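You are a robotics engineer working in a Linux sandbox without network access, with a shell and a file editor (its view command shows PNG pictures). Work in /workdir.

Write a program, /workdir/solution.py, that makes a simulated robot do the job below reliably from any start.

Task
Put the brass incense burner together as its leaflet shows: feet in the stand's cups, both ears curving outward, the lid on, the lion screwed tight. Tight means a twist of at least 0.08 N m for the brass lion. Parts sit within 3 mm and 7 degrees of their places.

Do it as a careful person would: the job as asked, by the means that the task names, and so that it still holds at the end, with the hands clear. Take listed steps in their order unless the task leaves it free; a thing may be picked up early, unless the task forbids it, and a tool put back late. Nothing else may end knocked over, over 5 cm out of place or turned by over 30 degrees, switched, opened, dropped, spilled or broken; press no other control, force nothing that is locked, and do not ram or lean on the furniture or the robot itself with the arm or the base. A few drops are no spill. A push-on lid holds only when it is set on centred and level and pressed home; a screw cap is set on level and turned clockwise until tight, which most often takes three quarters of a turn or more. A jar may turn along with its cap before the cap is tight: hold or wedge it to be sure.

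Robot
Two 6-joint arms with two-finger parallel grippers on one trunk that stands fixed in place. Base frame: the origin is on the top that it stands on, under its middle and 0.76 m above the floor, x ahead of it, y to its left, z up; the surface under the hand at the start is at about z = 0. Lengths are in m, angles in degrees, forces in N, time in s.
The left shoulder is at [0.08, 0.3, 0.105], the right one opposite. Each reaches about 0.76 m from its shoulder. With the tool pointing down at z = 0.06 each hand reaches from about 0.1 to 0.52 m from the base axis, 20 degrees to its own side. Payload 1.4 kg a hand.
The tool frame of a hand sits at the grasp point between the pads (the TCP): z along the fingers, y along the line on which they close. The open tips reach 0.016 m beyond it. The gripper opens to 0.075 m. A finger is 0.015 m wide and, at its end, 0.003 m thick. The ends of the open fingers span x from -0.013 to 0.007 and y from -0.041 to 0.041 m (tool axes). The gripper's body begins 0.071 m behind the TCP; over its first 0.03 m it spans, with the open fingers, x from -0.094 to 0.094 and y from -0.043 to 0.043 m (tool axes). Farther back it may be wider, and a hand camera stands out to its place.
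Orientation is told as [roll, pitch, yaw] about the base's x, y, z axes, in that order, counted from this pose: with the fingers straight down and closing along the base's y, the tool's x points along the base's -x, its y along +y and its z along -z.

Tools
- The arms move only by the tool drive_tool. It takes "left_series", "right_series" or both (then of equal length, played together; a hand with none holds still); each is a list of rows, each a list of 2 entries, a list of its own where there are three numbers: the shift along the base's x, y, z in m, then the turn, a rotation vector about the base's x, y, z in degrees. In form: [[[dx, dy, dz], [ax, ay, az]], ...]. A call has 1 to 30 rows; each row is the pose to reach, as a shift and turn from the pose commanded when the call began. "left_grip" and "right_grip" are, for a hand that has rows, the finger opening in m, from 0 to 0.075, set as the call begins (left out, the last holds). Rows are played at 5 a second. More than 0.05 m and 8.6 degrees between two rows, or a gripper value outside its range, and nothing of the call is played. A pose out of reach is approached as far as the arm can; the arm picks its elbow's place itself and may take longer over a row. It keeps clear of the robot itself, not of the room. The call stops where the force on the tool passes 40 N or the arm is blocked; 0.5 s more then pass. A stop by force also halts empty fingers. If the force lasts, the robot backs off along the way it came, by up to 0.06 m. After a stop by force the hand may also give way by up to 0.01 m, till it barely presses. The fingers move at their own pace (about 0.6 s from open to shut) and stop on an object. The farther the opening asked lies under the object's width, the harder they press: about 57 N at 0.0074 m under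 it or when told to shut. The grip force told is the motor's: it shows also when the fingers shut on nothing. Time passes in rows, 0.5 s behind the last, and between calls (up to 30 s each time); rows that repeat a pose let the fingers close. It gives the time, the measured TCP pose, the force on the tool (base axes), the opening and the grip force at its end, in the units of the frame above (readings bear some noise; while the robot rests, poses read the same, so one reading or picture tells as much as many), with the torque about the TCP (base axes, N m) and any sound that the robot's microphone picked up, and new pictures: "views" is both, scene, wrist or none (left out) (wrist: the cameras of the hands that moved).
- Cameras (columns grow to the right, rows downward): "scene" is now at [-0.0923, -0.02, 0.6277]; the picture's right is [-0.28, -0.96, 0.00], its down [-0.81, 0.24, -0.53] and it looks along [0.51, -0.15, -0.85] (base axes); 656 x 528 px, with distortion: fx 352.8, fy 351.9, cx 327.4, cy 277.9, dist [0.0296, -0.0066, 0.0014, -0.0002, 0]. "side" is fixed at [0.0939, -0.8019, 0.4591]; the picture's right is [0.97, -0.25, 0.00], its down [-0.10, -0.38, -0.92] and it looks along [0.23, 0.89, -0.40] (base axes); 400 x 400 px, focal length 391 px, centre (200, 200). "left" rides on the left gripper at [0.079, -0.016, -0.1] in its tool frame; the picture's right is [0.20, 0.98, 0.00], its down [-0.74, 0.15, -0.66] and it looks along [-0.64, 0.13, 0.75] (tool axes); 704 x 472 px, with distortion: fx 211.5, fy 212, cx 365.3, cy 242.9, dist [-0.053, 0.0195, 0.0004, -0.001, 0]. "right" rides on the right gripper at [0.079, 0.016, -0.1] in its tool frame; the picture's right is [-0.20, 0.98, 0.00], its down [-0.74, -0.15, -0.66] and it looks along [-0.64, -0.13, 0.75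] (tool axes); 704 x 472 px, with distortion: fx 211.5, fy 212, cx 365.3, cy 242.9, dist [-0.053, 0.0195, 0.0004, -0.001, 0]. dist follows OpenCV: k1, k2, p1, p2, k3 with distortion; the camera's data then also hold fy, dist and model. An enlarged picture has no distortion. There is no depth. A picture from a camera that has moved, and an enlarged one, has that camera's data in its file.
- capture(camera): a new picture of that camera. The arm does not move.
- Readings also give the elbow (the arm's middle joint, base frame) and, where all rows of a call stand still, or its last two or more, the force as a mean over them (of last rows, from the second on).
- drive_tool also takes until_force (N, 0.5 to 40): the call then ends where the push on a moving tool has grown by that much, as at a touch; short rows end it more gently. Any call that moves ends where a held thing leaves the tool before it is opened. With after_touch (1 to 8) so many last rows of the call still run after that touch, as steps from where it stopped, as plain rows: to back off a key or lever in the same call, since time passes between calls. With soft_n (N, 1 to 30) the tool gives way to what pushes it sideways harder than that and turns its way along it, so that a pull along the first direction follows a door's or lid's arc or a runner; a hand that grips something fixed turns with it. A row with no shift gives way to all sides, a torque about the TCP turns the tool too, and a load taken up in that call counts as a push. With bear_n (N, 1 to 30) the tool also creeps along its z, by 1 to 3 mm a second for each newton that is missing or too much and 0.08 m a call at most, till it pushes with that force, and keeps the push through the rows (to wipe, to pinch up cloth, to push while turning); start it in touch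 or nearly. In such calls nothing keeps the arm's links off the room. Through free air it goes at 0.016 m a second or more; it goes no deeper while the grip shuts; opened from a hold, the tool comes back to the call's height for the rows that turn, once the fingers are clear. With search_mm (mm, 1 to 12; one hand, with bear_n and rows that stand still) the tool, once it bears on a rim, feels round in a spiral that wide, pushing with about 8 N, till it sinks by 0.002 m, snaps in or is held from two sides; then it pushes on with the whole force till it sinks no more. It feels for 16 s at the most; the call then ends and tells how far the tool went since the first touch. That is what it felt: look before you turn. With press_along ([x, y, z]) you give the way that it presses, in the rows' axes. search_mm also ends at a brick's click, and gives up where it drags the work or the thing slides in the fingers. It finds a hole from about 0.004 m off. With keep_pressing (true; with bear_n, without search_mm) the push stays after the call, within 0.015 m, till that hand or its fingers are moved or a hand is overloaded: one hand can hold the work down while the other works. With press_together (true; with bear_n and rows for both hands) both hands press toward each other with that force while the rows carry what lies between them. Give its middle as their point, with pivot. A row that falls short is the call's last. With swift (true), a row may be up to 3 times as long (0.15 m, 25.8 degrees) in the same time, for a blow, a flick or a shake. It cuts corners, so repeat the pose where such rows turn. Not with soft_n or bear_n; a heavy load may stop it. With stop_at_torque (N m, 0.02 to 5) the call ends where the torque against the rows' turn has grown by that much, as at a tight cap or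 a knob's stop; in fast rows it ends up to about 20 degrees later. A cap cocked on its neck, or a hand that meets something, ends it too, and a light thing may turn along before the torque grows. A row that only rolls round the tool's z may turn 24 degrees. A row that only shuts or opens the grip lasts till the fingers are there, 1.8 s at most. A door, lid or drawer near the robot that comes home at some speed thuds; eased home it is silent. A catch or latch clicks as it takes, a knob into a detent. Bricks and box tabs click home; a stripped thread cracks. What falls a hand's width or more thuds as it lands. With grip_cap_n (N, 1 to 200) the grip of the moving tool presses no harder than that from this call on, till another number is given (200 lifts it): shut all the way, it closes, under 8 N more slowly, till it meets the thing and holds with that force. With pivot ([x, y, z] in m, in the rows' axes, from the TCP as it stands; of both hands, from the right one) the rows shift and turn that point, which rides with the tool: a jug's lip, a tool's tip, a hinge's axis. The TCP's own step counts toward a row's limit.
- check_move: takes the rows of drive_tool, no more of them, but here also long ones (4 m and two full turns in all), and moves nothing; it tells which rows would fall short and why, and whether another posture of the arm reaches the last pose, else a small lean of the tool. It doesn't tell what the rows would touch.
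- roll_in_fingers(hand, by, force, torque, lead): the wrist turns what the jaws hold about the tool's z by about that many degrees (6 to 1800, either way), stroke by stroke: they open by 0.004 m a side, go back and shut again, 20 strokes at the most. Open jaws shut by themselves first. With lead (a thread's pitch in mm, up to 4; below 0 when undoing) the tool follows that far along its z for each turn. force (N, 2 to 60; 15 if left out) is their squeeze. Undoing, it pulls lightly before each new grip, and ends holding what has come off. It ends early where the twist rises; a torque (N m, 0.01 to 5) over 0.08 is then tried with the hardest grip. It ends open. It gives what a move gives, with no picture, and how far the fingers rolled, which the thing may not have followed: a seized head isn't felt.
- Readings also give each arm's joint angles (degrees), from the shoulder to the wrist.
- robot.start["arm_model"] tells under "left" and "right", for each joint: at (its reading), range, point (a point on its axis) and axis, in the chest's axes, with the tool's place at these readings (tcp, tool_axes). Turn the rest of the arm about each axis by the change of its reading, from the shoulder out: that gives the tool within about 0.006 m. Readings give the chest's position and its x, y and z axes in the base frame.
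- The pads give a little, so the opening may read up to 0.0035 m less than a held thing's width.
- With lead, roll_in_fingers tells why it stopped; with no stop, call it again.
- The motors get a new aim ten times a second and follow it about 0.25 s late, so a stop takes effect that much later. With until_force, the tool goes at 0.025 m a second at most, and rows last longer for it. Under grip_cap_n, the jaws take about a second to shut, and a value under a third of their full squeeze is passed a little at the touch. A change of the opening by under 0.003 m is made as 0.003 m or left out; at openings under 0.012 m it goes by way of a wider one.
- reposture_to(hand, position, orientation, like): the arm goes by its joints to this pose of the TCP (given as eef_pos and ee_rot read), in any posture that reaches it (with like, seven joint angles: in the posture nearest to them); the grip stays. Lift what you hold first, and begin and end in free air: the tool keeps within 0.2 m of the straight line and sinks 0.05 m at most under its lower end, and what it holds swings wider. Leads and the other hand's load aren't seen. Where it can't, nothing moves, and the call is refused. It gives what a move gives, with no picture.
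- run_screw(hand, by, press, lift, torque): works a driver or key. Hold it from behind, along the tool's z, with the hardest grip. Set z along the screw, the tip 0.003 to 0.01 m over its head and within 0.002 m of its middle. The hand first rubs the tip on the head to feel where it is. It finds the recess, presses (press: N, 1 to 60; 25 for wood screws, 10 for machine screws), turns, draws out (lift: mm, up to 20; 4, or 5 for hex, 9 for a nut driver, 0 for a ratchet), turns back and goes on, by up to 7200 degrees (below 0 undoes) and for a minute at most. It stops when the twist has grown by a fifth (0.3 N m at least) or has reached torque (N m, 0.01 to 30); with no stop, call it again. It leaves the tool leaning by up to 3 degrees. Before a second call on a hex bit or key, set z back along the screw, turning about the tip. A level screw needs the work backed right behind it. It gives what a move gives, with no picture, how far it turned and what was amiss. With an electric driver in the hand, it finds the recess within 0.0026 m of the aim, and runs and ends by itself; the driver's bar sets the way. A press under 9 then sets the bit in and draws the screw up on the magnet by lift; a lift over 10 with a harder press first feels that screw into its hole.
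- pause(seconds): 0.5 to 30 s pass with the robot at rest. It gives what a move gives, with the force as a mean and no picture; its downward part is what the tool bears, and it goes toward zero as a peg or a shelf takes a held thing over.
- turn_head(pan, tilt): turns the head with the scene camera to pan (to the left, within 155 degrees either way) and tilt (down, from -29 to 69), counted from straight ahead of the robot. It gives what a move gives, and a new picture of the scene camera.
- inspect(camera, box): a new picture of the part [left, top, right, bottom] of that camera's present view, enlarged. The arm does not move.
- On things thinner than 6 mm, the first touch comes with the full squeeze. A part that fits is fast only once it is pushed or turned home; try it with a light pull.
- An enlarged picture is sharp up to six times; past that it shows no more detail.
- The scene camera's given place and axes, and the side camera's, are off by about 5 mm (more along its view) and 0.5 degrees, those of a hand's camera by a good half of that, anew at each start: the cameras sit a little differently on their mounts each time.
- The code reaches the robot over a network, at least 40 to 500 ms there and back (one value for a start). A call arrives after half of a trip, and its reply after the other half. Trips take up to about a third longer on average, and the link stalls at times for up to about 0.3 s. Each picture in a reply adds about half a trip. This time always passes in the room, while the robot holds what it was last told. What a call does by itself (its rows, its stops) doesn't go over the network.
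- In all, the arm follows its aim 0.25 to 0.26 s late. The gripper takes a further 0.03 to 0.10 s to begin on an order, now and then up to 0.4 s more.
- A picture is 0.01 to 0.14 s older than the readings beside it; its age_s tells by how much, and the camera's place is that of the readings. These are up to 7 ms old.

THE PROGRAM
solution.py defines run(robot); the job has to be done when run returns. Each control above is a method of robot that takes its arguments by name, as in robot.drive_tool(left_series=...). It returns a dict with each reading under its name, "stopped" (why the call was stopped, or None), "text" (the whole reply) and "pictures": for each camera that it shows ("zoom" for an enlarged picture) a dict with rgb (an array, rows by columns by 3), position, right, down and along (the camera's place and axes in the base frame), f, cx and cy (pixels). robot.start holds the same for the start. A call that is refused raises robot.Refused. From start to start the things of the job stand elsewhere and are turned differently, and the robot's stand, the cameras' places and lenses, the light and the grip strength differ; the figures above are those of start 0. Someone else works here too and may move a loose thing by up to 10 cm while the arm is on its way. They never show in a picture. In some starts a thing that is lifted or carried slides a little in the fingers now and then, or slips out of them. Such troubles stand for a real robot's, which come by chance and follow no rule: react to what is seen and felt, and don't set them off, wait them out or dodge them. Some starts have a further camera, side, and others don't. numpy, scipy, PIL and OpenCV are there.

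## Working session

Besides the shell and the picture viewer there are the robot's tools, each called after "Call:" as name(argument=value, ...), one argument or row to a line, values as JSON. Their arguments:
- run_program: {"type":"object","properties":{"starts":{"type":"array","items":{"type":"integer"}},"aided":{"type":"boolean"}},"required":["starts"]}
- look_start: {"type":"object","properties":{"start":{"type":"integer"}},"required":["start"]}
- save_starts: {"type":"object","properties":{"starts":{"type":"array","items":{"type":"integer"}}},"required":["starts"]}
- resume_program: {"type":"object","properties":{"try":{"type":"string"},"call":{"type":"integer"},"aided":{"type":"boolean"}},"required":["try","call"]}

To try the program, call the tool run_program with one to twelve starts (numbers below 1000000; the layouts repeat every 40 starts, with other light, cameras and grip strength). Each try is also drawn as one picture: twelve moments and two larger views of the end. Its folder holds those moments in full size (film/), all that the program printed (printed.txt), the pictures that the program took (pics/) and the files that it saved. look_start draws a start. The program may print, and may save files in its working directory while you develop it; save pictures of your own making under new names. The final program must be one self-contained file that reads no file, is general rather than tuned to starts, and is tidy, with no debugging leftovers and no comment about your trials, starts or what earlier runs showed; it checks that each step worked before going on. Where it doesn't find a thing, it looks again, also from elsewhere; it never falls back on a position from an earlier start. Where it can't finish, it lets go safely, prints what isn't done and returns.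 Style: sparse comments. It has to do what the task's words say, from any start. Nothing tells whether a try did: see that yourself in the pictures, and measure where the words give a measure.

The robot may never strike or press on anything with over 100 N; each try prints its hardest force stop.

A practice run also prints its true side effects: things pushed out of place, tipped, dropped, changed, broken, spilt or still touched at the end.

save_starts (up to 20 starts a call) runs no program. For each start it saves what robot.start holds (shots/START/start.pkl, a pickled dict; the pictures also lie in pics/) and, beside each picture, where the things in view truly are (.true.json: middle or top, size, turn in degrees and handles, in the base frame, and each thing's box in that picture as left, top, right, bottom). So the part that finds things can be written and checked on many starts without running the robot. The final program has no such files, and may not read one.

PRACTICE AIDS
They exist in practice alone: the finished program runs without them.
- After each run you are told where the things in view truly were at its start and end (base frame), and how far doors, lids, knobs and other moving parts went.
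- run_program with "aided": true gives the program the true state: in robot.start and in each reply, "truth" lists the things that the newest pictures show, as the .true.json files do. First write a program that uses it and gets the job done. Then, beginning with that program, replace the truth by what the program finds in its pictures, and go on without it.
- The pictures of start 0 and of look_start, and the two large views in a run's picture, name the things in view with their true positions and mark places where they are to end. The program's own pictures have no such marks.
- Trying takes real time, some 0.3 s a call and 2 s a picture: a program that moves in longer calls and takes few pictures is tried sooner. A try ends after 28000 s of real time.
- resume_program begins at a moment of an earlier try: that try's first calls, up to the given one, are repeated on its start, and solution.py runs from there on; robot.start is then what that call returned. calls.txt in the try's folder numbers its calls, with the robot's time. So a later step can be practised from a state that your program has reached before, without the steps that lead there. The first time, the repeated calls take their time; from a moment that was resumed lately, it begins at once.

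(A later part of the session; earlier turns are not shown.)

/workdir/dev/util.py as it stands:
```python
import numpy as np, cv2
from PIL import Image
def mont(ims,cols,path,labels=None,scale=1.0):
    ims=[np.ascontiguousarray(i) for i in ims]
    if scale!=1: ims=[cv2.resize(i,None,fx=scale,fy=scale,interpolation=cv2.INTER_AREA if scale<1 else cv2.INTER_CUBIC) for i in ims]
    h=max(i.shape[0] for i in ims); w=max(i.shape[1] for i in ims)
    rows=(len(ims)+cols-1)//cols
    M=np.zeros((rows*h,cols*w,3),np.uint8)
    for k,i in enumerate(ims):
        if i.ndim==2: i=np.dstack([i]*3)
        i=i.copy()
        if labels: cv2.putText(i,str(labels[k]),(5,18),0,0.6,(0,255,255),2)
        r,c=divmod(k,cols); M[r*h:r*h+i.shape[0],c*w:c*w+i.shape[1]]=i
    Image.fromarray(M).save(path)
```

View /workdir/dev/v1.png

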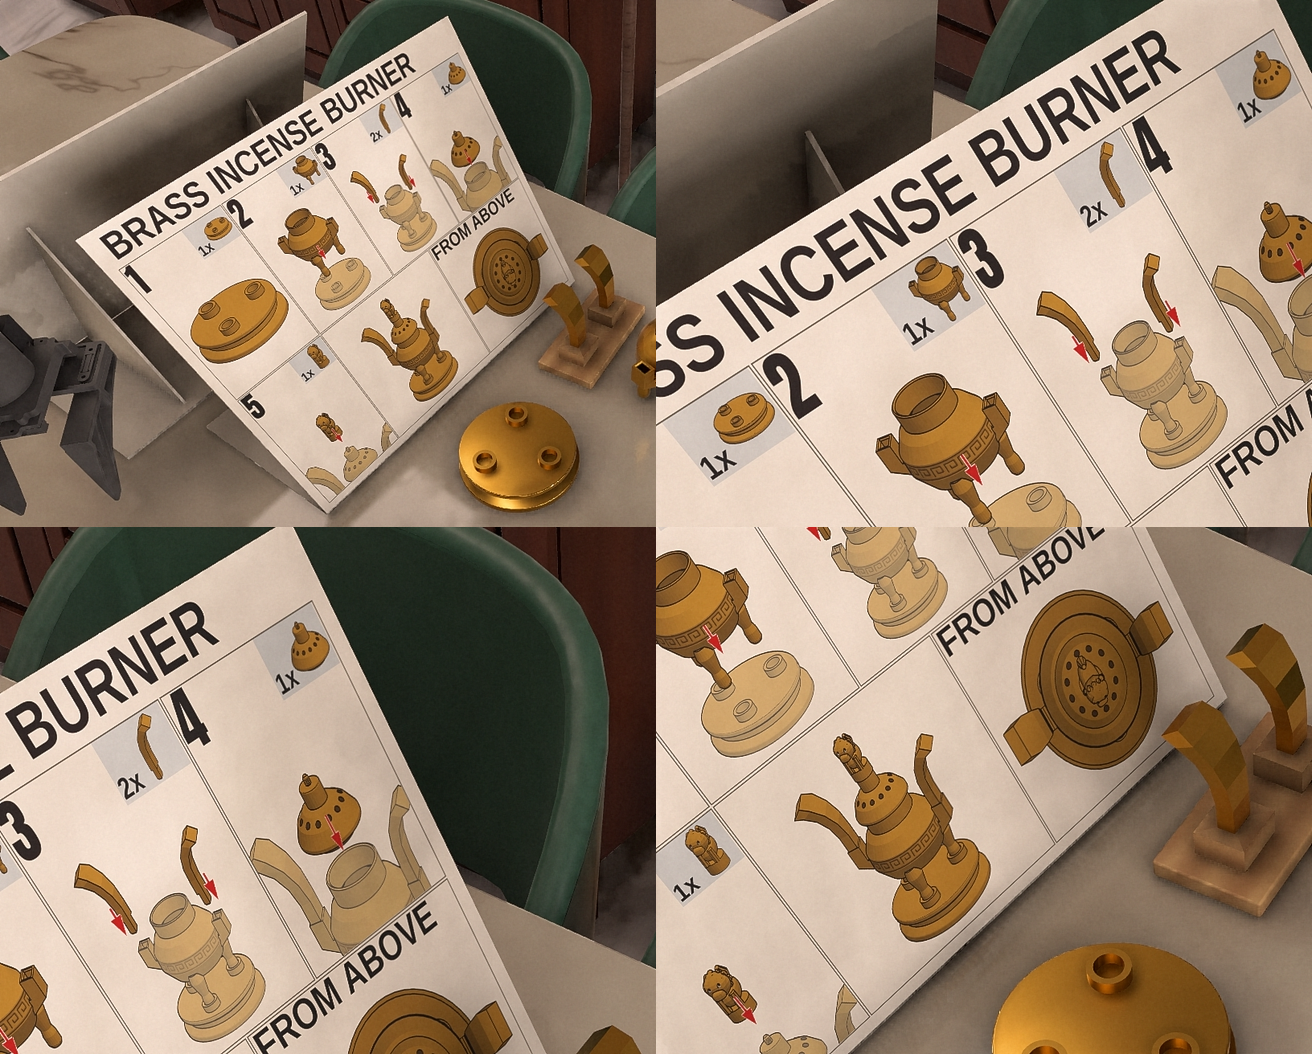

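View /workdir/dev/v2.png

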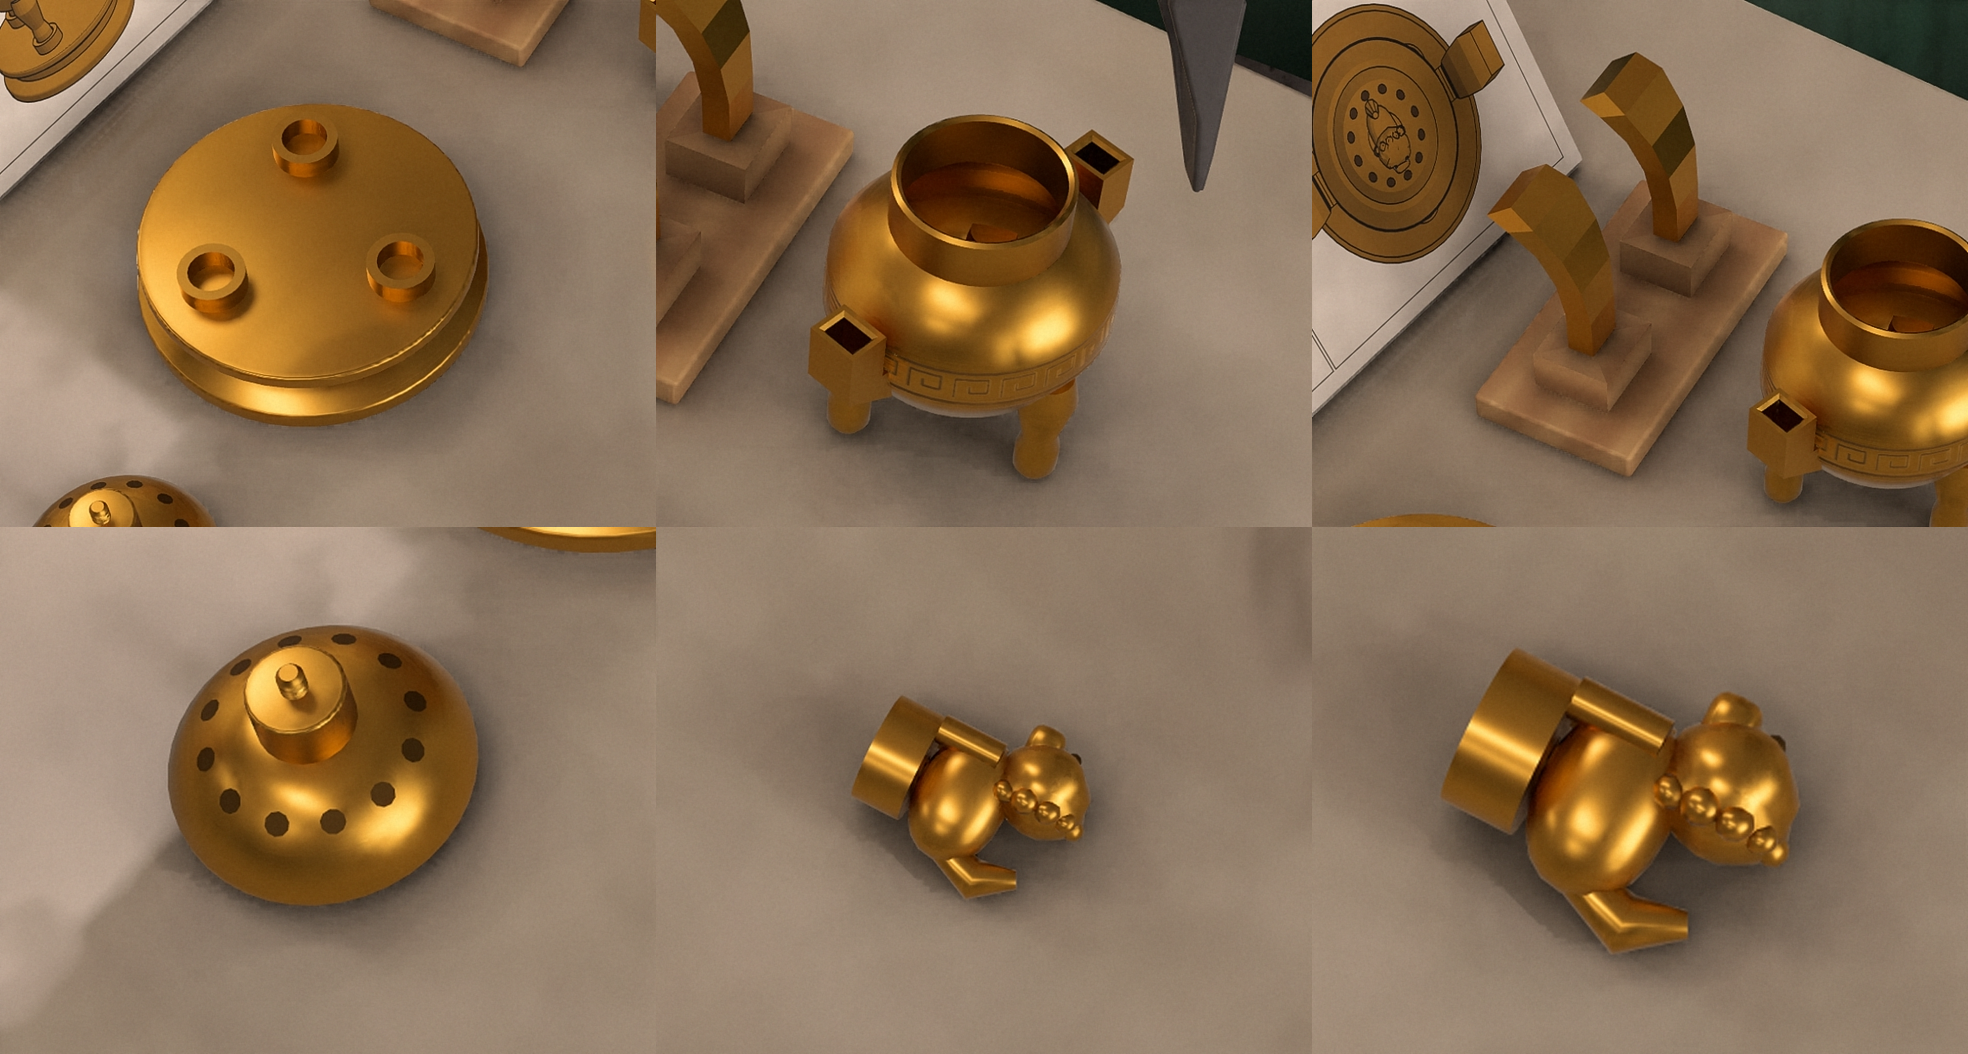

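```bash
cd /workdir; cat > dev/kin.py <<'E'
import numpy as np, pickle
from scipy.spatial.transform import Rotation as Rot
d=pickle.load(open('/workdir/shots/0/start.pkl','rb'))
class Arm:
    def __init__(s,m,chest=(0,0,0.105)):
        k=[0,1,3,4,5,6]
        s.at=np.radians(np.array(m['at'])[k]); s.lim=np.radians(np.array(m['range'])[k])
        s.pt=np.array(m['point'])[k]+chest; s.ax=np.array(m['axis'])[k]; s.ax/=np.linalg.norm(s.ax,axis=1)[:,None]
        s.T0=np.eye(4); s.T0[:3,:3]=Rot.from_matrix(np.array(m['tool_axes']).T).as_matrix(); s.T0[:3,3]=np.array(m['tcp'])+chest
    def fk(s,q):
        T=np.eye(4); P=[];A=[]
        for i in range(6):
            P.append(T[:3,:3]@s.pt[i]+T[:3,3]); A.append(T[:3,:3]@s.ax[i])
            R=Rot.from_rotvec(s.ax[i]*(q[i]-s.at[i])).as_matrix()
            M=np.eye(4); M[:3,:3]=R; M[:3,3]=s.pt[i]-R@s.pt[i]
            T=T@M
        return T@s.T0,np.array(P),np.array(A)
if __name__=='__main__':
    np.set_printoptions(precision=4,suppress=True)
    for h in ('left','right'):
        a=Arm(d['arm_model'][h])
        T,P,A=a.fk(np.radians([0,0,90,0,90,0]))
        print(T,P,A,sep='\n')
    a=Arm(d['arm_model']['right'])
    for tilt in (0,3,5,10,20,30,45):
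        out=[]
        for j2 in range(-30,80,10):
            j4=88; j3=180-tilt-j4-j2
            T,_,_=a.fk(np.radians([0,j2,j3,j4,90,0]))
            out.append((round(T[0,3]-0.06,3),round(T[2,3],3)))
        print(tilt,[(float(a),float(b)) for a,b in out])
    for s in (1,8):
        print(pickle.load(open(f'/workdir/shots/{s}/start.pkl','rb'))['arm_model']['left'])
E
python3 dev/kin.py
```

```text
[[-0.0001 -0.0002  1.      0.5653]
 [ 0.      1.      0.0002  0.3001]
 [-1.      0.     -0.0001  0.385 ]
 [ 0.      0.      0.      1.    ]]
[[0.06   0.3    0.0641]
 [0.08   0.3    0.105 ]
 [0.0799 0.3    0.3691]
 [0.3249 0.2999 0.429 ]
 [0.399  0.3001 0.4685]
 [0.4343 0.3001 0.4291]]
[[ 0.      0.     -1.    ]
 [-0.0001  1.      0.    ]
 [-0.0001  1.     -0.    ]
 [-0.0001  1.      0.    ]
 [ 0.0001 -0.      1.    ]
 [-1.     -0.0002  0.    ]]
[[-0.     -0.      1.      0.5653]
 [-0.0001  1.      0.     -0.3   ]
 [-1.     -0.0001 -0.      0.3851]
 [ 0.      0.      0.      1.    ]]
[[ 0.06   -0.3     0.0641]
 [ 0.08   -0.3     0.105 ]
 [ 0.08   -0.2999  0.369 ]
 [ 0.325  -0.2999  0.4291]
 [ 0.399  -0.3     0.4685]
 [ 0.4343 -0.3     0.429 ]]
[[ 0.  0.  1.]
 [-0.  1.  0.]
 [-0.  1.  0.]
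 [-0.  1.  0.]
 [-0. -0. -1.]
 [ 1.  0. -0.]]
0 [(0.091, 0.145), (0.133, 0.164), (0.177, 0.176), (0.223, 0.18), (0.269, 0.176), (0.313, 0.164), (0.355, 0.145), (0.393, 0.118), (0.425, 0.086), (0.452, 0.048), (0.471, 0.006)]
3 [(0.101, 0.156), (0.142, 0.175), (0.187, 0.187), (0.233, 0.191), (0.278, 0.187), (0.323, 0.175), (0.365, 0.156), (0.402, 0.129), (0.435, 0.097), (0.461, 0.059), (0.481, 0.017)]
5 [(0.107, 0.163), (0.148, 0.183), (0.193, 0.195), (0.239, 0.199), (0.284, 0.195), (0.329, 0.183), (0.371, 0.163), (0.408, 0.137), (0.441, 0.104), (0.467, 0.067), (0.487, 0.025)]
10 [(0.121, 0.183), (0.162, 0.202), (0.207, 0.214), (0.253, 0.218), (0.298, 0.214), (0.343, 0.202), (0.385, 0.183), (0.422, 0.157), (0.455, 0.124), (0.481, 0.086), (0.501, 0.045)]
20 [(0.143, 0.226), (0.185, 0.245), (0.229, 0.257), (0.275, 0.261), (0.321, 0.257), (0.366, 0.245), (0.407, 0.226), (0.445, 0.199), (0.478, 0.167), (0.504, 0.129), (0.523, 0.087)]
30 [(0.158, 0.272), (0.2, 0.291), (0.244, 0.303), (0.29, 0.307), (0.336, 0.303), (0.38, 0.291), (0.422, 0.272), (0.46, 0.245), (0.492, 0.213), (0.519, 0.175), (0.538, 0.133)]
45 [(0.165, 0.344), (0.207, 0.363), (0.251, 0.375), (0.297, 0.379), (0.343, 0.375), (0.387, 0.363), (0.429, 0.344), (0.467, 0.317), (0.499, 0.285), (0.526, 0.247), (0.545, 0.205)]
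{'at': [11.36, 3.64, 0.0, 102.42, 73.89, 89.38, 10.8], 'range': [[-148.0, 173.0], [-88.0, 118.0], [0.0, 0.0], [2.0, 175.0], [-88.0, 88.0], [2.0, 178.0], [-118.0, 118.0]], 'point': [[0.06, 0.3, -0.0409], [0.0796, 0.296, 0.0], [0.0796, 0.296, 0.0], [0.096, 0.2927, 0.2635], [0.3431, 0.2431, 0.2534], [0.3819, 0.2353, 0.1794], [0.3431, 0.2427, 0.1441]], 'axis': [[0.0, 0.0, -1.0], [0.197, 0.9804, 0.0], [0.0, 0.0, 0.0], [0.197, 0.9804, 0.0], [0.197, 0.9804, 0.0], [0.9804, -0.197, 0.0009], [0.0012, 0.0108, 0.9999]], 'slides': [False, False, False, False, False, False, False], 'tcp': [0.299, 0.2417, 0.0131], 'tool_axes': [[-1.0, 0.0098, 0.0011], [0.0098, 0.9999, -0.0108], [-0.0012, -0.0108, -0.9999]]}
{'at': [-36.3, 0.83, 0.0, 105.95, 73.65, 89.69, -35.37], 'range': [[-148.0, 173.0], [-88.0, 118.0], [0.0, 0.0], [2.0, 175.0], [-88.0, 88.0], [2.0, 178.0], [-118.0, 118.0]], 'point': [[0.06, 0.3, -0.0409], [0.0761, 0.3118, 0.0], [0.0761, 0.3118, 0.0], [0.0792, 0.3141, 0.264], [0.2822, 0.4632, 0.2507], [0.3136, 0.4863, 0.1764], [0.2817, 0.4626, 0.1414]], 'axis': [[0.0, 0.0, -1.0], [-0.592, 0.806, 0.0], [0.0, 0.0, 0.0], [-0.592, 0.806, 0.0], [-0.592, 0.806, 0.0], [0.806, 0.5919, -0.0075], [0.0028, 0.0088, 1.0]], 'slides': [False, False, False, False, False, False, False], 'tcp': [0.2373, 0.4607, 0.0106], 'tool_axes': [[-0.9999, -0.0161, 0.003], [-0.0162, 0.9998, -0.0088], [-0.0028, -0.0088, -1.0]]}
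```

```bash
cd /workdir; cat > solution.py <<'E'
import numpy as np, pickle, time
from scipy.spatial.transform import Rotation as Rot
def run(robot):
    log=[]
    def go(rows,tag,**k):
        r=robot.drive_tool(right_series=[[list(map(float,a)),list(map(float,b))] for a,b in rows],**k)
        log.append((tag,rows,{a:b for a,b in r.items() if a!='pictures'}))
        return r
    r=go([([0,0,0],[0,0,0])],'zero'); print(r['text'])
    print(robot.check_move(right_series=[[[0,0,0.1],[0,0,0]]])['text'])
    n=8
    r=go([(np.array([-0.06,0.0,0.06])*i/n,np.array([0,-30,0])*i/n) for i in range(1,n+1)],'move'); print(r['text'])
    for ax in (0,1,2):
        for sgn,n in ((1,10),(-1,20),(1,10)):
            for i in range(n):
                d=np.zeros(3); d[ax]=0.0015*sgn
                go([(d,[0,0,0])],'s%d'%ax)
    r=robot.pause(seconds=3); print(r['text'])
    box=[395,0,545,200]
    for b in ([380,20,520,200],):
        robot.inspect(camera='scene',box=b)
    r=robot.capture(camera='right'); print(r['text'])
    pickle.dump(log,open('log.pkl','wb'))
E
```

```text
(no output)
```

Call:
run_program(
  starts=[3],
)

```text
start 3: the program ran to its end; ended at 123 s after 126 calls; force stops 0; side effects: none; picture: runs/004_start3/film.png
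truly, at the start (base frame, m): burner stand middle [0.345, -0.006, 0.017], turned -36.0 degrees; burner bowl middle [0.414, -0.193, 0.052], turned -58.0 degrees; burner lid middle [0.234, 0.071, 0.025], turned 38.0 degrees; burner ear middle [0.487, -0.08, 0.053], turned 52.0 degrees; burner ear middle [0.542, -0.123, 0.053], turned 52.0 degrees; brass lion middle [0.155, -0.051, 0.01], turned 165.0 degrees; wooden ear block middle [0.506, -0.113, 0.014], turned -38.0 degrees; burner leaflet middle [0.527, 0.111, 0.133], turned -46.0 degrees; sweets box leaflet middle [0.637, 0.326, 0.133], turned 135.0 degrees; lotus seed dish middle [0.612, 0.562, 0.023], turned 145.0 degrees; dining chair middle [0.526, -0.313, -0.342], turned -132.0 degrees
truly, at the end (base frame, m): burner stand middle [0.345, -0.006, 0.017], turned -36.0 degrees; burner bowl middle [0.414, -0.193, 0.052], turned -58.0 degrees; burner lid middle [0.234, 0.071, 0.025], turned 38.0 degrees; burner ear middle [0.487, -0.08, 0.053], turned 52.0 degrees; burner ear middle [0.542, -0.123, 0.053], turned 52.0 degrees; brass lion middle [0.155, -0.051, 0.01], turned 165.0 degrees; wooden ear block middle [0.506, -0.113, 0.014], turned -38.0 degrees; burner leaflet middle [0.527, 0.111, 0.133], turned -46.0 degrees; sweets box leaflet middle [0.637, 0.326, 0.133], turned 135.0 degrees; lotus seed dish middle [0.612, 0.562, 0.023], turned 145.0 degrees
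que: [-0.03, -0.02, -0.02]
left_finger_gap: 0.0749
left_grasp_force: 0.0
left_joint angles: [-15.4, 3.6, 0.0, 100.8, 76.2, 89.6, -14.8]
left_elbow: [0.095, 0.3099, 0.369]
right_eef_pos: [0.3978, -0.2943, 0.1222]
right_ee_rot: [0.7, 1.1, -0.4]
right_ft_force: [1.6, -0.6, -1.1]
right_mean force: [0.17, -0.37, -0.11]
right_torque: [0.02, -0.03, 0.0]
right_finger_gap: 0.0749
right_grasp_force: 0.1
right_joint angles: [0.5, 25.8, 0.0, 73.7, 81.6, 89.3, 0.9]
right_elbow: [0.1951, -0.2989, 0.3428]
right joints allow a turn about the tool's z of: [120.0, -120.0]
chest position: [0.0, -0.0, 0.1049]
chest axes: [[1.0, 0.0, 0.0], [0.0, 1.0, 0.0], [0.0, 0.0, 1.0]]
head pan, tilt: [-10.6, 59.3]
right hand would fall short: row 1 (row 1: joint 4 at its end (1 is at the shoulder); short by 0.075 m and 0.0 degrees; no clear posture reaches the last pose from here; it does with the tool turned by [0.0, -15.0, 0.0] degrees about the base axes)
t: 3.5
left_eef_pos: [0.2922, 0.3741, 0.1259]
left_ee_rot: [-0.6, 0.5, 0.6]
left_ft_force: [-0.4, 0.0, 0.3]
left_torque: [-0.01, -0.02, -0.02]
left_finger_gap: 0.0749
left_grasp_force: 0.0
left_joint angles: [-15.4, 3.6, 0.0, 100.8, 76.2, 89.6, -14.8]
left_elbow: [0.095, 0.3099, 0.369]
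right_eef_pos: [0.3354, -0.2948, 0.1833]
right_ee_rot: [0.9, -27.8, -0.5]
right_ft_force: [2.4, -0.2, 1.9]
right_torque: [0.02, -0.01, 0.01]
right_finger_gap: 0.0749
right_grasp_force: 0.0
right_joint angles: [0.8, -14.0, 0.0, 105.1, 61.1, 89.7, 1.1]
right_elbow: [0.016, -0.3009, 0.3611]
right joints allow a turn about the tool's z of: [120.0, -120.0]
chest position: [0.0, -0.0, 0.1049]
chest axes: [[1.0, 0.0, 0.0], [0.0, 1.0, 0.0], [0.0, 0.0, 1.0]]
head pan, tilt: [-10.6, 59.3]
t: 122.2
left_eef_pos: [0.2921, 0.3742, 0.1258]
left_ee_rot: [-0.6, 0.5, 0.6]
left_ft_force: [0.5, -0.3, -0.6]
left_mean force: [-0.12, -0.01, 0.05]
left_torque: [0.0, 0.0, 0.01]
left_finger_gap: 0.0749
left_grasp_force: 0.0
left_joint angles: [-15.4, 3.6, 0.0, 100.8, 76.2, 89.6, -14.8]
left_elbow: [0.095, 0.3099, 0.369]
right_eef_pos: [0.3375, -0.2946, 0.1776]
right_ee_rot: [1.1, -28.5, -0.3]
right_ft_force: [-1.1, 0.2, -1.8]
right_mean force: [-0.86, -0.27, -2.18]
right_torque: [0.01, -0.03, 0.0]
right_finger_gap: 0.0749
right_grasp_force: 0.0
right_joint angles: [0.6, -14.5, 0.0, 107.0, 58.9, 89.3, 0.8]
right_elbow: [0.0141, -0.2999, 0.3611]
chest position: [0.0, -0.0, 0.1049]
chest axes: [[1.0, 0.0, 0.0], [0.0, 1.0, 0.0], [0.0, 0.0, 1.0]]
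head pan, tilt: [-10.6, 59.3]
taken
```

```bash
cd /workdir; python3 -c "
import pickle, numpy as np
np.set_printoptions(precision=1,suppress=True,linewidth=200)
L=pickle.load(open('runs/004_start3/log.pkl','rb'))
p0=np.array(L[1][2]['right_eef_pos']); c=np.zeros(3)
for i,(tag,rows,r) in enumerate(L[2:]):
    c+=rows[0][0]
    if i<42 or i>=80: print(tag,c*1e3,(np.array(r['right_eef_pos'])-p0)*1e3,r['right_ee_rot'],np.array(r['right_joint angles'])[[0,1,3,4,5,6]],r['right_ft_force'])
"
```

```text
s0 [1.5 0.  0. ] [ 2.   0.  -1.3] [0.9, -28.2, -0.6] [  0.7 -14.  105.5  60.2  89.7   1.1] [0.6, -0.3, 0.9]
s0 [3. 0. 0.] [ 2.2 -0.2 -1.3] [0.9, -28.3, -0.6] [  0.7 -14.  105.5  60.2  89.7   1.1] [0.6, 0.7, 0.0]
s0 [4.5 0.  0. ] [ 2.5  0.2 -1.3] [0.9, -28.3, -0.5] [  0.7 -14.  105.5  60.1  89.7   1.1] [0.0, 0.3, 0.1]
s0 [6. 0. 0.] [ 2.7  0.2 -1.1] [0.9, -28.4, -0.5] [  0.8 -14.  105.5  60.1  89.7   1.1] [-2.0, -0.2, -0.9]
s0 [7.5 0.  0. ] [ 3.4  0.2 -2. ] [0.9, -28.2, -0.5] [  0.7 -13.7 105.5  60.   89.7   1.1] [-1.8, 0.3, -1.5]
s0 [9. 0. 0.] [ 4.5  0.5 -3.4] [0.9, -28.0, -0.5] [  0.8 -13.4 105.5  59.9  89.7   1.1] [-2.1, -0.2, -2.0]
s0 [10.5  0.   0. ] [ 5.1  0.6 -4.9] [0.9, -27.6, -0.5] [  0.8 -13.  105.5  59.9  89.7   1.1] [-3.1, -0.7, -2.1]
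s0 [12.  0.  0.] [ 7.4  0.6 -5.5] [0.9, -27.6, -0.4] [  0.8 -12.5 105.2  59.7  89.7   1.1] [-2.5, -0.9, -2.8]
s0 [13.5  0.   0. ] [ 8.3  0.7 -5.9] [0.9, -27.6, -0.4] [  0.8 -12.2 105.1  59.6  89.7   1.1] [-3.1, 0.0, -2.5]
s0 [15.  0.  0.] [ 9.7  0.8 -5. ] [0.9, -27.7, -0.4] [  0.9 -12.  104.8  59.6  89.7   1.1] [-3.3, 0.8, -3.5]
s0 [13.5  0.   0. ] [ 9.7  0.5 -4.9] [0.9, -27.7, -0.5] [  0.8 -12.  104.8  59.6  89.7   1.1] [-2.9, -0.1, -2.1]
s0 [12.  0.  0.] [ 9.7  0.6 -4.7] [0.9, -27.7, -0.5] [  0.8 -12.  104.7  59.6  89.7   1.1] [-1.2, 0.1, -0.1]
s0 [10.5  0.   0. ] [10.   0.3 -4.7] [0.9, -27.7, -0.5] [  0.7 -12.1 104.7  59.6  89.7   1.1] [0.2, 1.1, -1.3]
s0 [9. 0. 0.] [10.   0.2 -4.6] [0.9, -27.8, -0.6] [  0.7 -12.1 104.7  59.6  89.7   1.1] [1.1, 0.6, 0.3]
s0 [7.5 0.  0. ] [ 9.9  0.3 -4.6] [0.9, -27.8, -0.5] [  0.7 -12.1 104.7  59.6  89.7   1.1] [2.9, -0.4, 0.6]
s0 [6. 0. 0.] [ 9.2  0.6 -2.5] [0.9, -28.2, -0.5] [  0.8 -12.5 104.7  59.6  89.7   1.1] [2.4, 0.1, 0.8]
s0 [4.5 0.  0. ] [ 9.1  0.1 -2.1] [0.9, -28.3, -0.6] [  0.7 -12.6 104.8  59.6  89.7   1.1] [2.9, 0.1, 1.7]
s0 [3. 0. 0.] [ 8.5  0.1 -0.9] [0.9, -28.6, -0.6] [  0.7 -12.9 104.8  59.6  89.7   1.1] [3.6, 0.1, 3.1]
s0 [1.5 0.  0. ] [ 6.3  0.4 -0.7] [0.9, -28.7, -0.5] [  0.8 -13.5 105.2  59.6  89.7   1.1] [2.7, 0.0, 2.5]
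s0 [0. 0. 0.] [ 5.4  0.  -1.2] [0.9, -28.7, -0.6] [  0.7 -13.7 105.5  59.6  89.7   1.1] [3.2, 0.8, 2.0]
s0 [-1.5  0.   0. ] [4.5 0.2 0.2] [0.9, -29.0, -0.6] [  0.7 -14.1 105.5  59.6  89.7   1.2] [2.3, -0.5, 2.6]
s0 [-3.  0.  0.] [3.5 0.5 0.3] [0.9, -29.0, -0.5] [  0.8 -14.4 105.8  59.6  89.7   1.2] [3.6, 0.7, 2.0]
s0 [-4.5  0.   0. ] [1.9 0.  0.8] [0.9, -29.2, -0.6] [  0.7 -14.8 106.   59.6  89.7   1.1] [2.5, -0.6, 2.0]
s0 [-6.  0.  0.] [1.9 0.1 1.4] [0.9, -29.3, -0.6] [  0.8 -15.  106.   59.6  89.7   1.2] [3.9, 0.6, 2.8]
s0 [-7.5  0.   0. ] [0.8 0.3 2.1] [0.9, -29.6, -0.6] [  0.8 -15.4 106.2  59.6  89.7   1.2] [3.2, -0.4, 2.2]
s0 [-9.  0.  0.] [-0.3  0.   0.8] [0.9, -29.4, -0.6] [  0.7 -15.5 106.5  59.6  89.7   1.2] [3.2, -0.1, 1.5]
s0 [-10.5   0.    0. ] [-1.6  0.4  0.8] [0.9, -29.4, -0.5] [  0.8 -15.8 106.7  59.6  89.7   1.2] [2.8, 0.6, 1.7]
s0 [-12.   0.   0.] [-3.1  0.3  0.8] [0.9, -29.4, -0.5] [  0.8 -16.1 107.   59.7  89.7   1.2] [2.7, 0.1, 1.7]
s0 [-13.5   0.    0. ] [-5.2  0.1  1.9] [1.0, -29.6, -0.6] [  0.8 -16.6 107.1  60.   89.7   1.2] [2.1, -0.2, 2.4]
s0 [-15.   0.   0.] [-6.7  0.7  1.1] [0.9, -29.5, -0.5] [  0.9 -16.9 107.4  60.   89.7   1.2] [1.8, 0.2, 1.2]
s0 [-13.5   0.    0. ] [-6.8  0.6  1. ] [0.9, -29.5, -0.5] [  0.9 -16.9 107.5  60.   89.7   1.2] [2.4, 0.6, 1.6]
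s0 [-12.   0.   0.] [-6.7  0.3  0.9] [0.9, -29.4, -0.6] [  0.8 -16.9 107.5  60.   89.7   1.2] [0.3, -0.1, 0.7]
s0 [-10.5   0.    0. ] [-6.7  0.6  0.8] [0.9, -29.4, -0.5] [  0.9 -16.9 107.5  60.   89.7   1.2] [1.3, -0.7, 0.3]
s0 [-9.  0.  0.] [-6.7  0.5  0.7] [0.9, -29.4, -0.5] [  0.8 -16.8 107.5  59.9  89.7   1.2] [-1.0, 0.2, -0.9]
s0 [-7.5  0.   0. ] [-6.4  0.2  0.5] [0.9, -29.3, -0.6] [  0.8 -16.8 107.5  59.9  89.7   1.2] [-1.2, 0.0, -0.4]
s0 [-6.  0.  0.] [-6.  -0.2 -0.8] [0.9, -29.0, -0.6] [  0.7 -16.5 107.5  59.9  89.7   1.2] [-1.7, 0.1, -1.0]
s0 [-4.5  0.   0. ] [-5.7  0.2 -1.9] [0.9, -28.8, -0.6] [  0.8 -16.2 107.5  59.9  89.7   1.2] [-2.3, 0.0, -1.2]
s0 [-3.  0.  0.] [-5.3  0.1 -3.2] [0.9, -28.5, -0.5] [  0.8 -15.9 107.4  59.9  89.7   1.2] [-1.6, -0.6, -2.4]
s0 [-1.5  0.   0. ] [-4.6  0.1 -4.4] [0.9, -28.2, -0.6] [  0.7 -15.6 107.4  59.9  89.7   1.1] [-2.7, 1.3, -2.4]
s0 [-0.  0.  0.] [-4.3  0.1 -5.3] [0.9, -28.0, -0.6] [  0.7 -15.3 107.4  59.9  89.7   1.1] [-2.2, -0.4, -2.1]
s1 [-0.   1.5  0. ] [-3.6  0.8 -5.3] [0.9, -28.0, -0.4] [  0.9 -15.2 107.3  59.9  89.7   1.2] [-2.3, -0.5, -2.6]
s1 [-0.  3.  0.] [-3.5  1.3 -5.2] [0.9, -28.0, -0.4] [  1.  -15.2 107.2  59.9  89.7   1.2] [-2.2, -1.3, -2.8]
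s2 [-0.  -0.   1.5] [-0.6 -1.  -2.3] [1.1, -28.5, -0.2] [  0.3 -14.8 106.5  59.9  89.2   0.5] [-1.5, -0.5, -1.8]
s2 [-0. -0.  3.] [-0.5 -0.2 -2.2] [1.1, -28.5, -0.2] [  0.5 -14.8 106.4  59.9  89.3   0.7] [-2.3, -0.6, -2.4]
s2 [-0.  -0.   4.5] [0.9 0.  0.4] [1.1, -28.9, -0.3] [  0.5 -14.8 106.   59.9  89.3   0.7] [-1.5, -1.2, -3.2]
s2 [-0. -0.  6.] [ 0.7 -0.1  1.7] [1.1, -29.0, -0.3] [  0.5 -14.8 105.7  60.1  89.3   0.7] [-2.4, -0.5, -3.1]
s2 [-0.  -0.   7.5] [ 1.1 -0.1  4.2] [1.1, -29.1, -0.3] [  0.5 -14.8 105.2  60.5  89.3   0.7] [-2.1, -0.7, -3.1]
s2 [-0. -0.  9.] [ 0.9 -0.1  5.9] [1.1, -29.2, -0.3] [  0.5 -14.8 104.7  60.9  89.3   0.7] [-3.2, -0.3, -2.9]
s2 [-0.  -0.  10.5] [ 0.8 -0.2  6.8] [1.1, -29.1, -0.3] [  0.5 -14.7 104.5  61.1  89.3   0.7] [-2.7, -0.8, -2.8]
s2 [-0. -0. 12.] [ 0.8 -0.1  8.7] [1.1, -29.2, -0.3] [  0.5 -14.6 103.9  61.5  89.3   0.7] [-2.3, -1.5, -2.9]
s2 [-0.  -0.  13.5] [ 0.5 -0.1  9.3] [1.1, -29.1, -0.3] [  0.5 -14.6 103.8  61.8  89.3   0.7] [-3.3, -1.1, -1.8]
s2 [-0. -0. 15.] [ 1.5 -0.1 11. ] [1.1, -29.1, -0.3] [  0.6 -14.3 103.1  62.1  89.3   0.7] [-3.2, -0.7, -2.6]
s2 [-0.  -0.  13.5] [ 1.4  0.  11. ] [1.1, -29.1, -0.2] [  0.6 -14.3 103.1  62.1  89.3   0.7] [-2.0, -0.8, -3.4]
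s2 [-0. -0. 12.] [ 1.4  0.  11.1] [1.1, -29.1, -0.3] [  0.6 -14.3 103.1  62.1  89.3   0.7] [-0.2, -0.4, -0.8]
s2 [-0.  -0.  10.5] [ 1.4  0.  11.1] [1.1, -29.1, -0.3] [  0.6 -14.3 103.1  62.1  89.3   0.7] [-0.4, -0.8, -0.1]
s2 [-0. -0.  9.] [ 1.4  0.  11. ] [1.1, -29.1, -0.3] [  0.6 -14.3 103.2  62.1  89.3   0.7] [-0.6, 0.2, 1.4]
s2 [-0.  -0.   7.5] [ 1.4  0.  10.9] [1.1, -29.1, -0.3] [  0.6 -14.3 103.2  62.1  89.3   0.7] [0.3, -0.8, 2.1]
s2 [-0. -0.  6.] [1.  0.1 9.7] [1.1, -29.0, -0.3] [  0.6 -14.3 103.5  61.9  89.3   0.7] [0.6, -0.6, 2.4]
s2 [-0.  -0.   4.5] [1.  0.  7.5] [1.1, -28.8, -0.3] [  0.6 -14.4 104.   61.6  89.3   0.7] [0.7, -1.1, 1.7]
s2 [-0. -0.  3.] [1.1 0.2 6. ] [1.1, -28.8, -0.3] [  0.6 -14.4 104.3  61.3  89.3   0.8] [1.3, -0.7, 1.9]
s2 [-0.  -0.   1.5] [1.5 0.2 4.4] [1.1, -28.8, -0.3] [  0.6 -14.4 104.7  60.9  89.3   0.8] [1.9, -1.1, 2.4]
s2 [-0. -0.  0.] [1.3 0.3 1.7] [1.1, -28.6, -0.3] [  0.6 -14.4 105.2  60.5  89.3   0.8] [1.6, -0.4, 2.6]
s2 [-0.  -0.  -1.5] [ 1.1  0.3 -1.1] [1.1, -28.4, -0.3] [  0.6 -14.4 105.9  60.1  89.3   0.8] [2.2, -1.7, 2.2]
s2 [-0. -0. -3.] [ 1.2  0.4 -2.4] [1.1, -28.4, -0.3] [  0.6 -14.4 106.2  59.8  89.3   0.8] [1.3, -0.8, 2.7]
s2 [-0.  -0.  -4.5] [ 1.5  0.1 -4. ] [1.1, -28.4, -0.3] [  0.6 -14.4 106.5  59.5  89.3   0.8] [2.8, -0.7, 2.1]
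s2 [-0. -0. -6.] [ 1.3  0.5 -6.1] [1.1, -28.3, -0.3] [  0.6 -14.4 107.   59.1  89.3   0.8] [2.4, -0.6, 1.5]
s2 [-0.  -0.  -7.5] [ 1.2  0.4 -8.5] [1.1, -28.2, -0.2] [  0.6 -14.4 107.5  58.7  89.3   0.8] [2.5, -0.5, 1.4]
s2 [-0. -0. -9.] [ 1.5  0.4 -8.5] [1.1, -28.3, -0.2] [  0.6 -14.4 107.5  58.6  89.3   0.8] [2.6, 0.3, 2.4]
s2 [ -0.   -0.  -10.5] [ 2.2  0.2 -8.8] [1.1, -28.4, -0.3] [  0.6 -14.4 107.7  58.3  89.3   0.8] [1.1, -0.8, 2.4]
s2 [ -0.  -0. -12.] [  2.   -0.1 -11.1] [1.1, -28.2, -0.3] [  0.5 -14.5 108.1  58.1  89.3   0.8] [2.0, -0.1, 2.5]
s2 [ -0.   -0.  -13.5] [  2.7   0.  -12.6] [1.1, -28.3, -0.3] [  0.6 -14.5 108.5  57.6  89.3   0.8] [1.5, 0.3, 1.9]
s2 [ -0.  -0. -15.] [  3.    0.3 -14.3] [1.1, -28.3, -0.3] [  0.6 -14.5 108.9  57.2  89.3   0.8] [2.3, -0.4, 2.0]
s2 [ -0.   -0.  -13.5] [  3.    0.4 -14.6] [1.1, -28.3, -0.2] [  0.7 -14.5 109.   57.1  89.3   0.8] [2.4, -0.9, 1.8]
s2 [ -0.  -0. -12.] [  2.9   0.4 -14.6] [1.1, -28.3, -0.2] [  0.7 -14.5 109.   57.1  89.4   0.8] [1.9, -0.6, 1.5]
s2 [ -0.   -0.  -10.5] [  2.9  -0.1 -14.6] [1.1, -28.3, -0.3] [  0.6 -14.5 109.   57.1  89.3   0.8] [1.1, 0.2, 0.2]
s2 [-0. -0. -9.] [  2.9   0.2 -14.5] [1.1, -28.3, -0.3] [  0.6 -14.5 109.   57.2  89.3   0.8] [0.0, -0.9, -1.3]
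s2 [-0.  -0.  -7.5] [  2.9  -0.2 -14.4] [1.1, -28.3, -0.3] [  0.5 -14.5 109.   57.2  89.3   0.8] [-1.4, -0.5, -2.2]
s2 [-0. -0. -6.] [  2.1  -0.3 -14.3] [1.1, -28.2, -0.4] [  0.5 -14.5 108.9  57.4  89.3   0.8] [-0.7, -0.7, -2.2]
s2 [-0.  -0.  -4.5] [  1.5  -0.2 -13.5] [1.1, -28.1, -0.4] [  0.5 -14.5 108.6  57.8  89.3   0.8] [-0.6, 0.1, -3.0]
s2 [-0. -0. -3.] [ 2.9 -0.1 -9.4] [1.1, -28.5, -0.3] [  0.6 -14.4 107.9  58.1  89.3   0.8] [-1.1, 0.2, -3.2]
s2 [-0.  -0.  -1.5] [ 2.3  0.2 -7.9] [1.1, -28.4, -0.3] [  0.6 -14.4 107.5  58.5  89.3   0.8] [-1.4, -1.1, -2.6]
s2 [-0. -0. -0.] [ 2.3 -0.2 -6.1] [1.1, -28.5, -0.4] [  0.5 -14.4 107.1  58.8  89.3   0.8] [-0.6, 0.7, -2.6]
```

View /workdir/runs/004_start3/pics/001_zoom.png

```text
The path /workdir/runs/004_start3/pics/001_zoom.png does not exist. Please provide a valid path.
```

```bash
cd /workdir; ls runs/004_start3/pics; python3 -c "
import sys; sys.path.insert(0,'dev')
from util import *
import glob
f=sorted(glob.glob('runs/004_start3/pics/1*.png'))
mont([np.array(Image.open(x).convert('RGB')) for x in f],2,'dev/v1.png')
"
```

```text
000_left.json
000_left.png
000_right.json
000_right.png
000_scene.json
000_scene.png
000_side.json
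000_side.png
146_zoom.json
146_zoom.png
147_right.json
147_right.png
```

View /workdir/dev/v1.png

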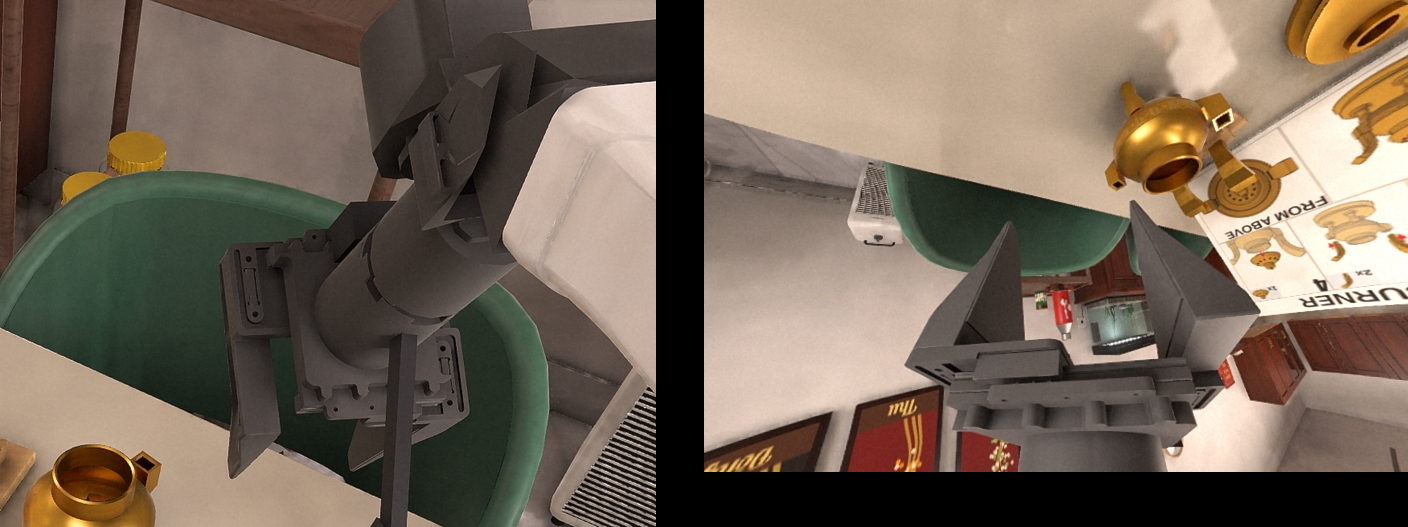

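```bash
mkdir -p /workdir/dev/src /workdir/dev/exp; cd /workdir/dev; cat > src/00_math.py <<'E'
import itertools

import cv2
import numpy as np
from scipy.spatial import ConvexHull, cKDTree
from scipy.spatial.transform import Rotation

MM = 0.001
DEG = np.pi / 180
EX, EY, EZ = np.eye(3)


# ---------------------------------------------------------------- poses

def unit(v):
    v = np.asarray(v, float)
    return v / np.maximum(np.linalg.norm(v, axis=-1, keepdims=True), 1e-12)


def wrap(angle, period=2 * np.pi):
    return (angle + period / 2) % period - period / 2


def rot(vector):
    return cv2.Rodrigues(np.asarray(vector, float))[0]


def rotvec(matrix):
    return Rotation.from_matrix(matrix).as_rotvec()


def pose(position=(0, 0, 0), axes=None):
    out = np.eye(4)
    out[:3, 3] = position
    if axes is not None:
        out[:3, :3] = axes
    return out


def inv(T):
    return pose(-T[:3, :3].T @ T[:3, 3], T[:3, :3].T)


def apply(T, points):
    return np.asarray(points) @ T[:3, :3].T + T[:3, 3]


def nudge(T, step):
    """T shifted by step[:3] and turned about its own origin by step[3:], in outer axes."""
    return pose(T[:3, 3] + step[:3], rot(step[3:]) @ T[:3, :3])


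def offset(T, origin):
    """The step that nudges origin onto T."""
    return np.r_[T[:3, 3] - origin[:3, 3], rotvec(T[:3, :3] @ origin[:3, :3].T)]


def shifted(T, shift):
    return pose(T[:3, 3] + shift, T[:3, :3])


def yaw_of(T):
    return np.arctan2(T[1, 0], T[0, 0])
E
cat > src/10_kin.py <<'E'


# ---------------------------------------------------------------- kinematics

TOOL_DOWN = np.diag([-1.0, 1.0, -1.0])
JOINTS = [0, 1, 3, 4, 5, 6]


class Chain:
    """One arm: yaw, three parallel pitch joints, wrist swing and roll."""

    def __init__(self, model, chest):
        self.at = np.array(model["at"])[JOINTS] * DEG
        self.limits = np.array(model["range"])[JOINTS] * DEG
        self.points = np.array(model["point"])[JOINTS] + chest
        self.axes = unit(np.array(model["axis"])[JOINTS])
        axes = Rotation.from_matrix(np.array(model["tool_axes"]).T).as_matrix()
        self.tool = pose(np.array(model["tcp"]) + chest, axes)
        self.level = np.array([0, 0, 90, 0, 90, 0]) * DEG
        tool, p, a = self.frames(self.level)
        self.sign = np.sign([a[0, 2], a[1, 1], a[2, 1], a[3, 1], -a[4, 2], a[5, 0]])
        wrist = np.array([p[4, 0], p[0, 1], p[5, 2]])
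        self.base, self.shoulder = p[0], p[1] - [p[0, 0], p[0, 1], 0]
        self.upper = complex(*(p[2] - p[1])[[2, 0]])
        self.fore = complex(*(p[3] - p[2])[[2, 0]])
        self.neck = wrist[0] - p[3, 0]
        self.wrist = apply(inv(tool), wrist)

    def frames(self, q):
        T, points, axes = np.eye(4), [], []
        for point, axis, turn in zip(self.points, self.axes, q - self.at):
            points.append(apply(T, point))
            axes.append(T[:3, :3] @ axis)
            R = rot(axis * turn)
            T = T @ pose(point - R @ point, R)
        return T @ self.tool, np.array(points), np.array(axes)

    def fk(self, q):
        return self.frames(q)[0]

    def jacobian(self, q):
        tool, points, axes = self.frames(q)
        return np.vstack([np.cross(axes, tool[:3, 3] - points).T, axes.T])

    def ik(self, T):
        """Joint angles for one pose or a stack of poses; NaN where out of reach."""
        w = T[..., :3, :3] @ self.wrist + T[..., :3, 3]
        dx, dy = w[..., 0] - self.base[0], w[..., 1] - self.base[1]
        yaw = np.arctan2(dy, dx)
        c, s = np.cos(yaw)[..., None], np.sin(yaw)[..., None]
        ahead = c * T[..., 0, :3] + s * T[..., 1, :3]
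        left = c * T[..., 1, :3] - s * T[..., 0, :3]
        swing = -np.arcsin(np.clip(left[..., 2], -1, 1))
        pitch = np.arctan2(-T[..., 2, 2], ahead[..., 2])
        roll = np.arctan2(left[..., 0], left[..., 1])
        goal = (w[..., 2] + self.neck * np.sin(pitch) - self.shoulder[2]
                + 1j * (np.hypot(dx, dy) - self.neck * np.cos(pitch) - self.shoulder[0]))
        a, b = abs(self.upper), abs(self.fore)
        with np.errstate(invalid="ignore"):
            bend = np.arccos((np.abs(goal) ** 2 - a * a - b * b) / (2 * a * b))
        elbow = bend - np.angle(self.fore / self.upper)
        lift = np.angle(goal / (self.upper + self.fore * np.exp(1j * np.nan_to_num(elbow))))
        return self.level + self.sign * np.stack([yaw, lift, elbow, pitch - lift - elbow, swing, roll], -1)

    def room(self, q):
        """Least distance of the joints from their ends."""
        return np.nan_to_num(np.minimum(q - self.limits[:, 0], self.limits[:, 1] - q).min(-1), nan=-9.0)
E
cat > t_kin.py <<'E'
import pickle,glob
for f in ['src/00_math.py','src/10_kin.py']: exec(open(f).read())
d=pickle.load(open('/workdir/shots/1/start.pkl','rb'))
np.set_printoptions(precision=4,suppress=True)
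for h in ('left','right'):
    c=Chain(d['arm_model'][h],np.array(d['chest position']))
    print(c.sign,c.wrist,c.neck,c.upper,c.fore)
    for k in range(5):
        q=np.random.uniform([-60,-20,50,-60,30,-110],[60,60,130,80,150,110])*DEG
        print((c.ik(c.fk(q))-q)/DEG)
E
python3 t_kin.py
```

```text
[-1.  1.  1.  1. -1. -1.] [-0.0439  0.0001 -0.1663] 0.07403450848735033 (0.264030488445553-3.392316090136682e-05j) (0.06001641958862053+0.2449869536323391j)
[ 0.0027  0.0101 -0.0085 -0.0062  0.0003  0.0022]
[ 0.0014 -0.0114  0.021  -0.0141 -0.0001  0.0016]
[-0.0001 -0.01    0.0179 -0.0124 -0.0016 -0.0011]
[ 0.0023  0.002  -0.0023 -0.0054  0.0006  0.0034]
[ 0.0011  0.0046 -0.0001 -0.01   -0.0004  0.0031]
[1. 1. 1. 1. 1. 1.] [-0.0439 -0.0001 -0.1663] 0.07396858187597155 (0.2640560666462066-5.971330543132203e-05j) (0.05996072136920805+0.24502514421637833j)
[ 0.008   0.0036 -0.0084  0.0134 -0.0031  0.0105]
[ 0.0049 -0.0046  0.0077 -0.0018  0.0027  0.0018]
[ 0.0073  0.0058 -0.0035 -0.0013  0.0057  0.0057]
[ 0.0065  0.0012  0.0147 -0.0124  0.0078  0.0033]
[ 0.006  -0.0095 -0.0053  0.0209  0.002   0.0081]
```

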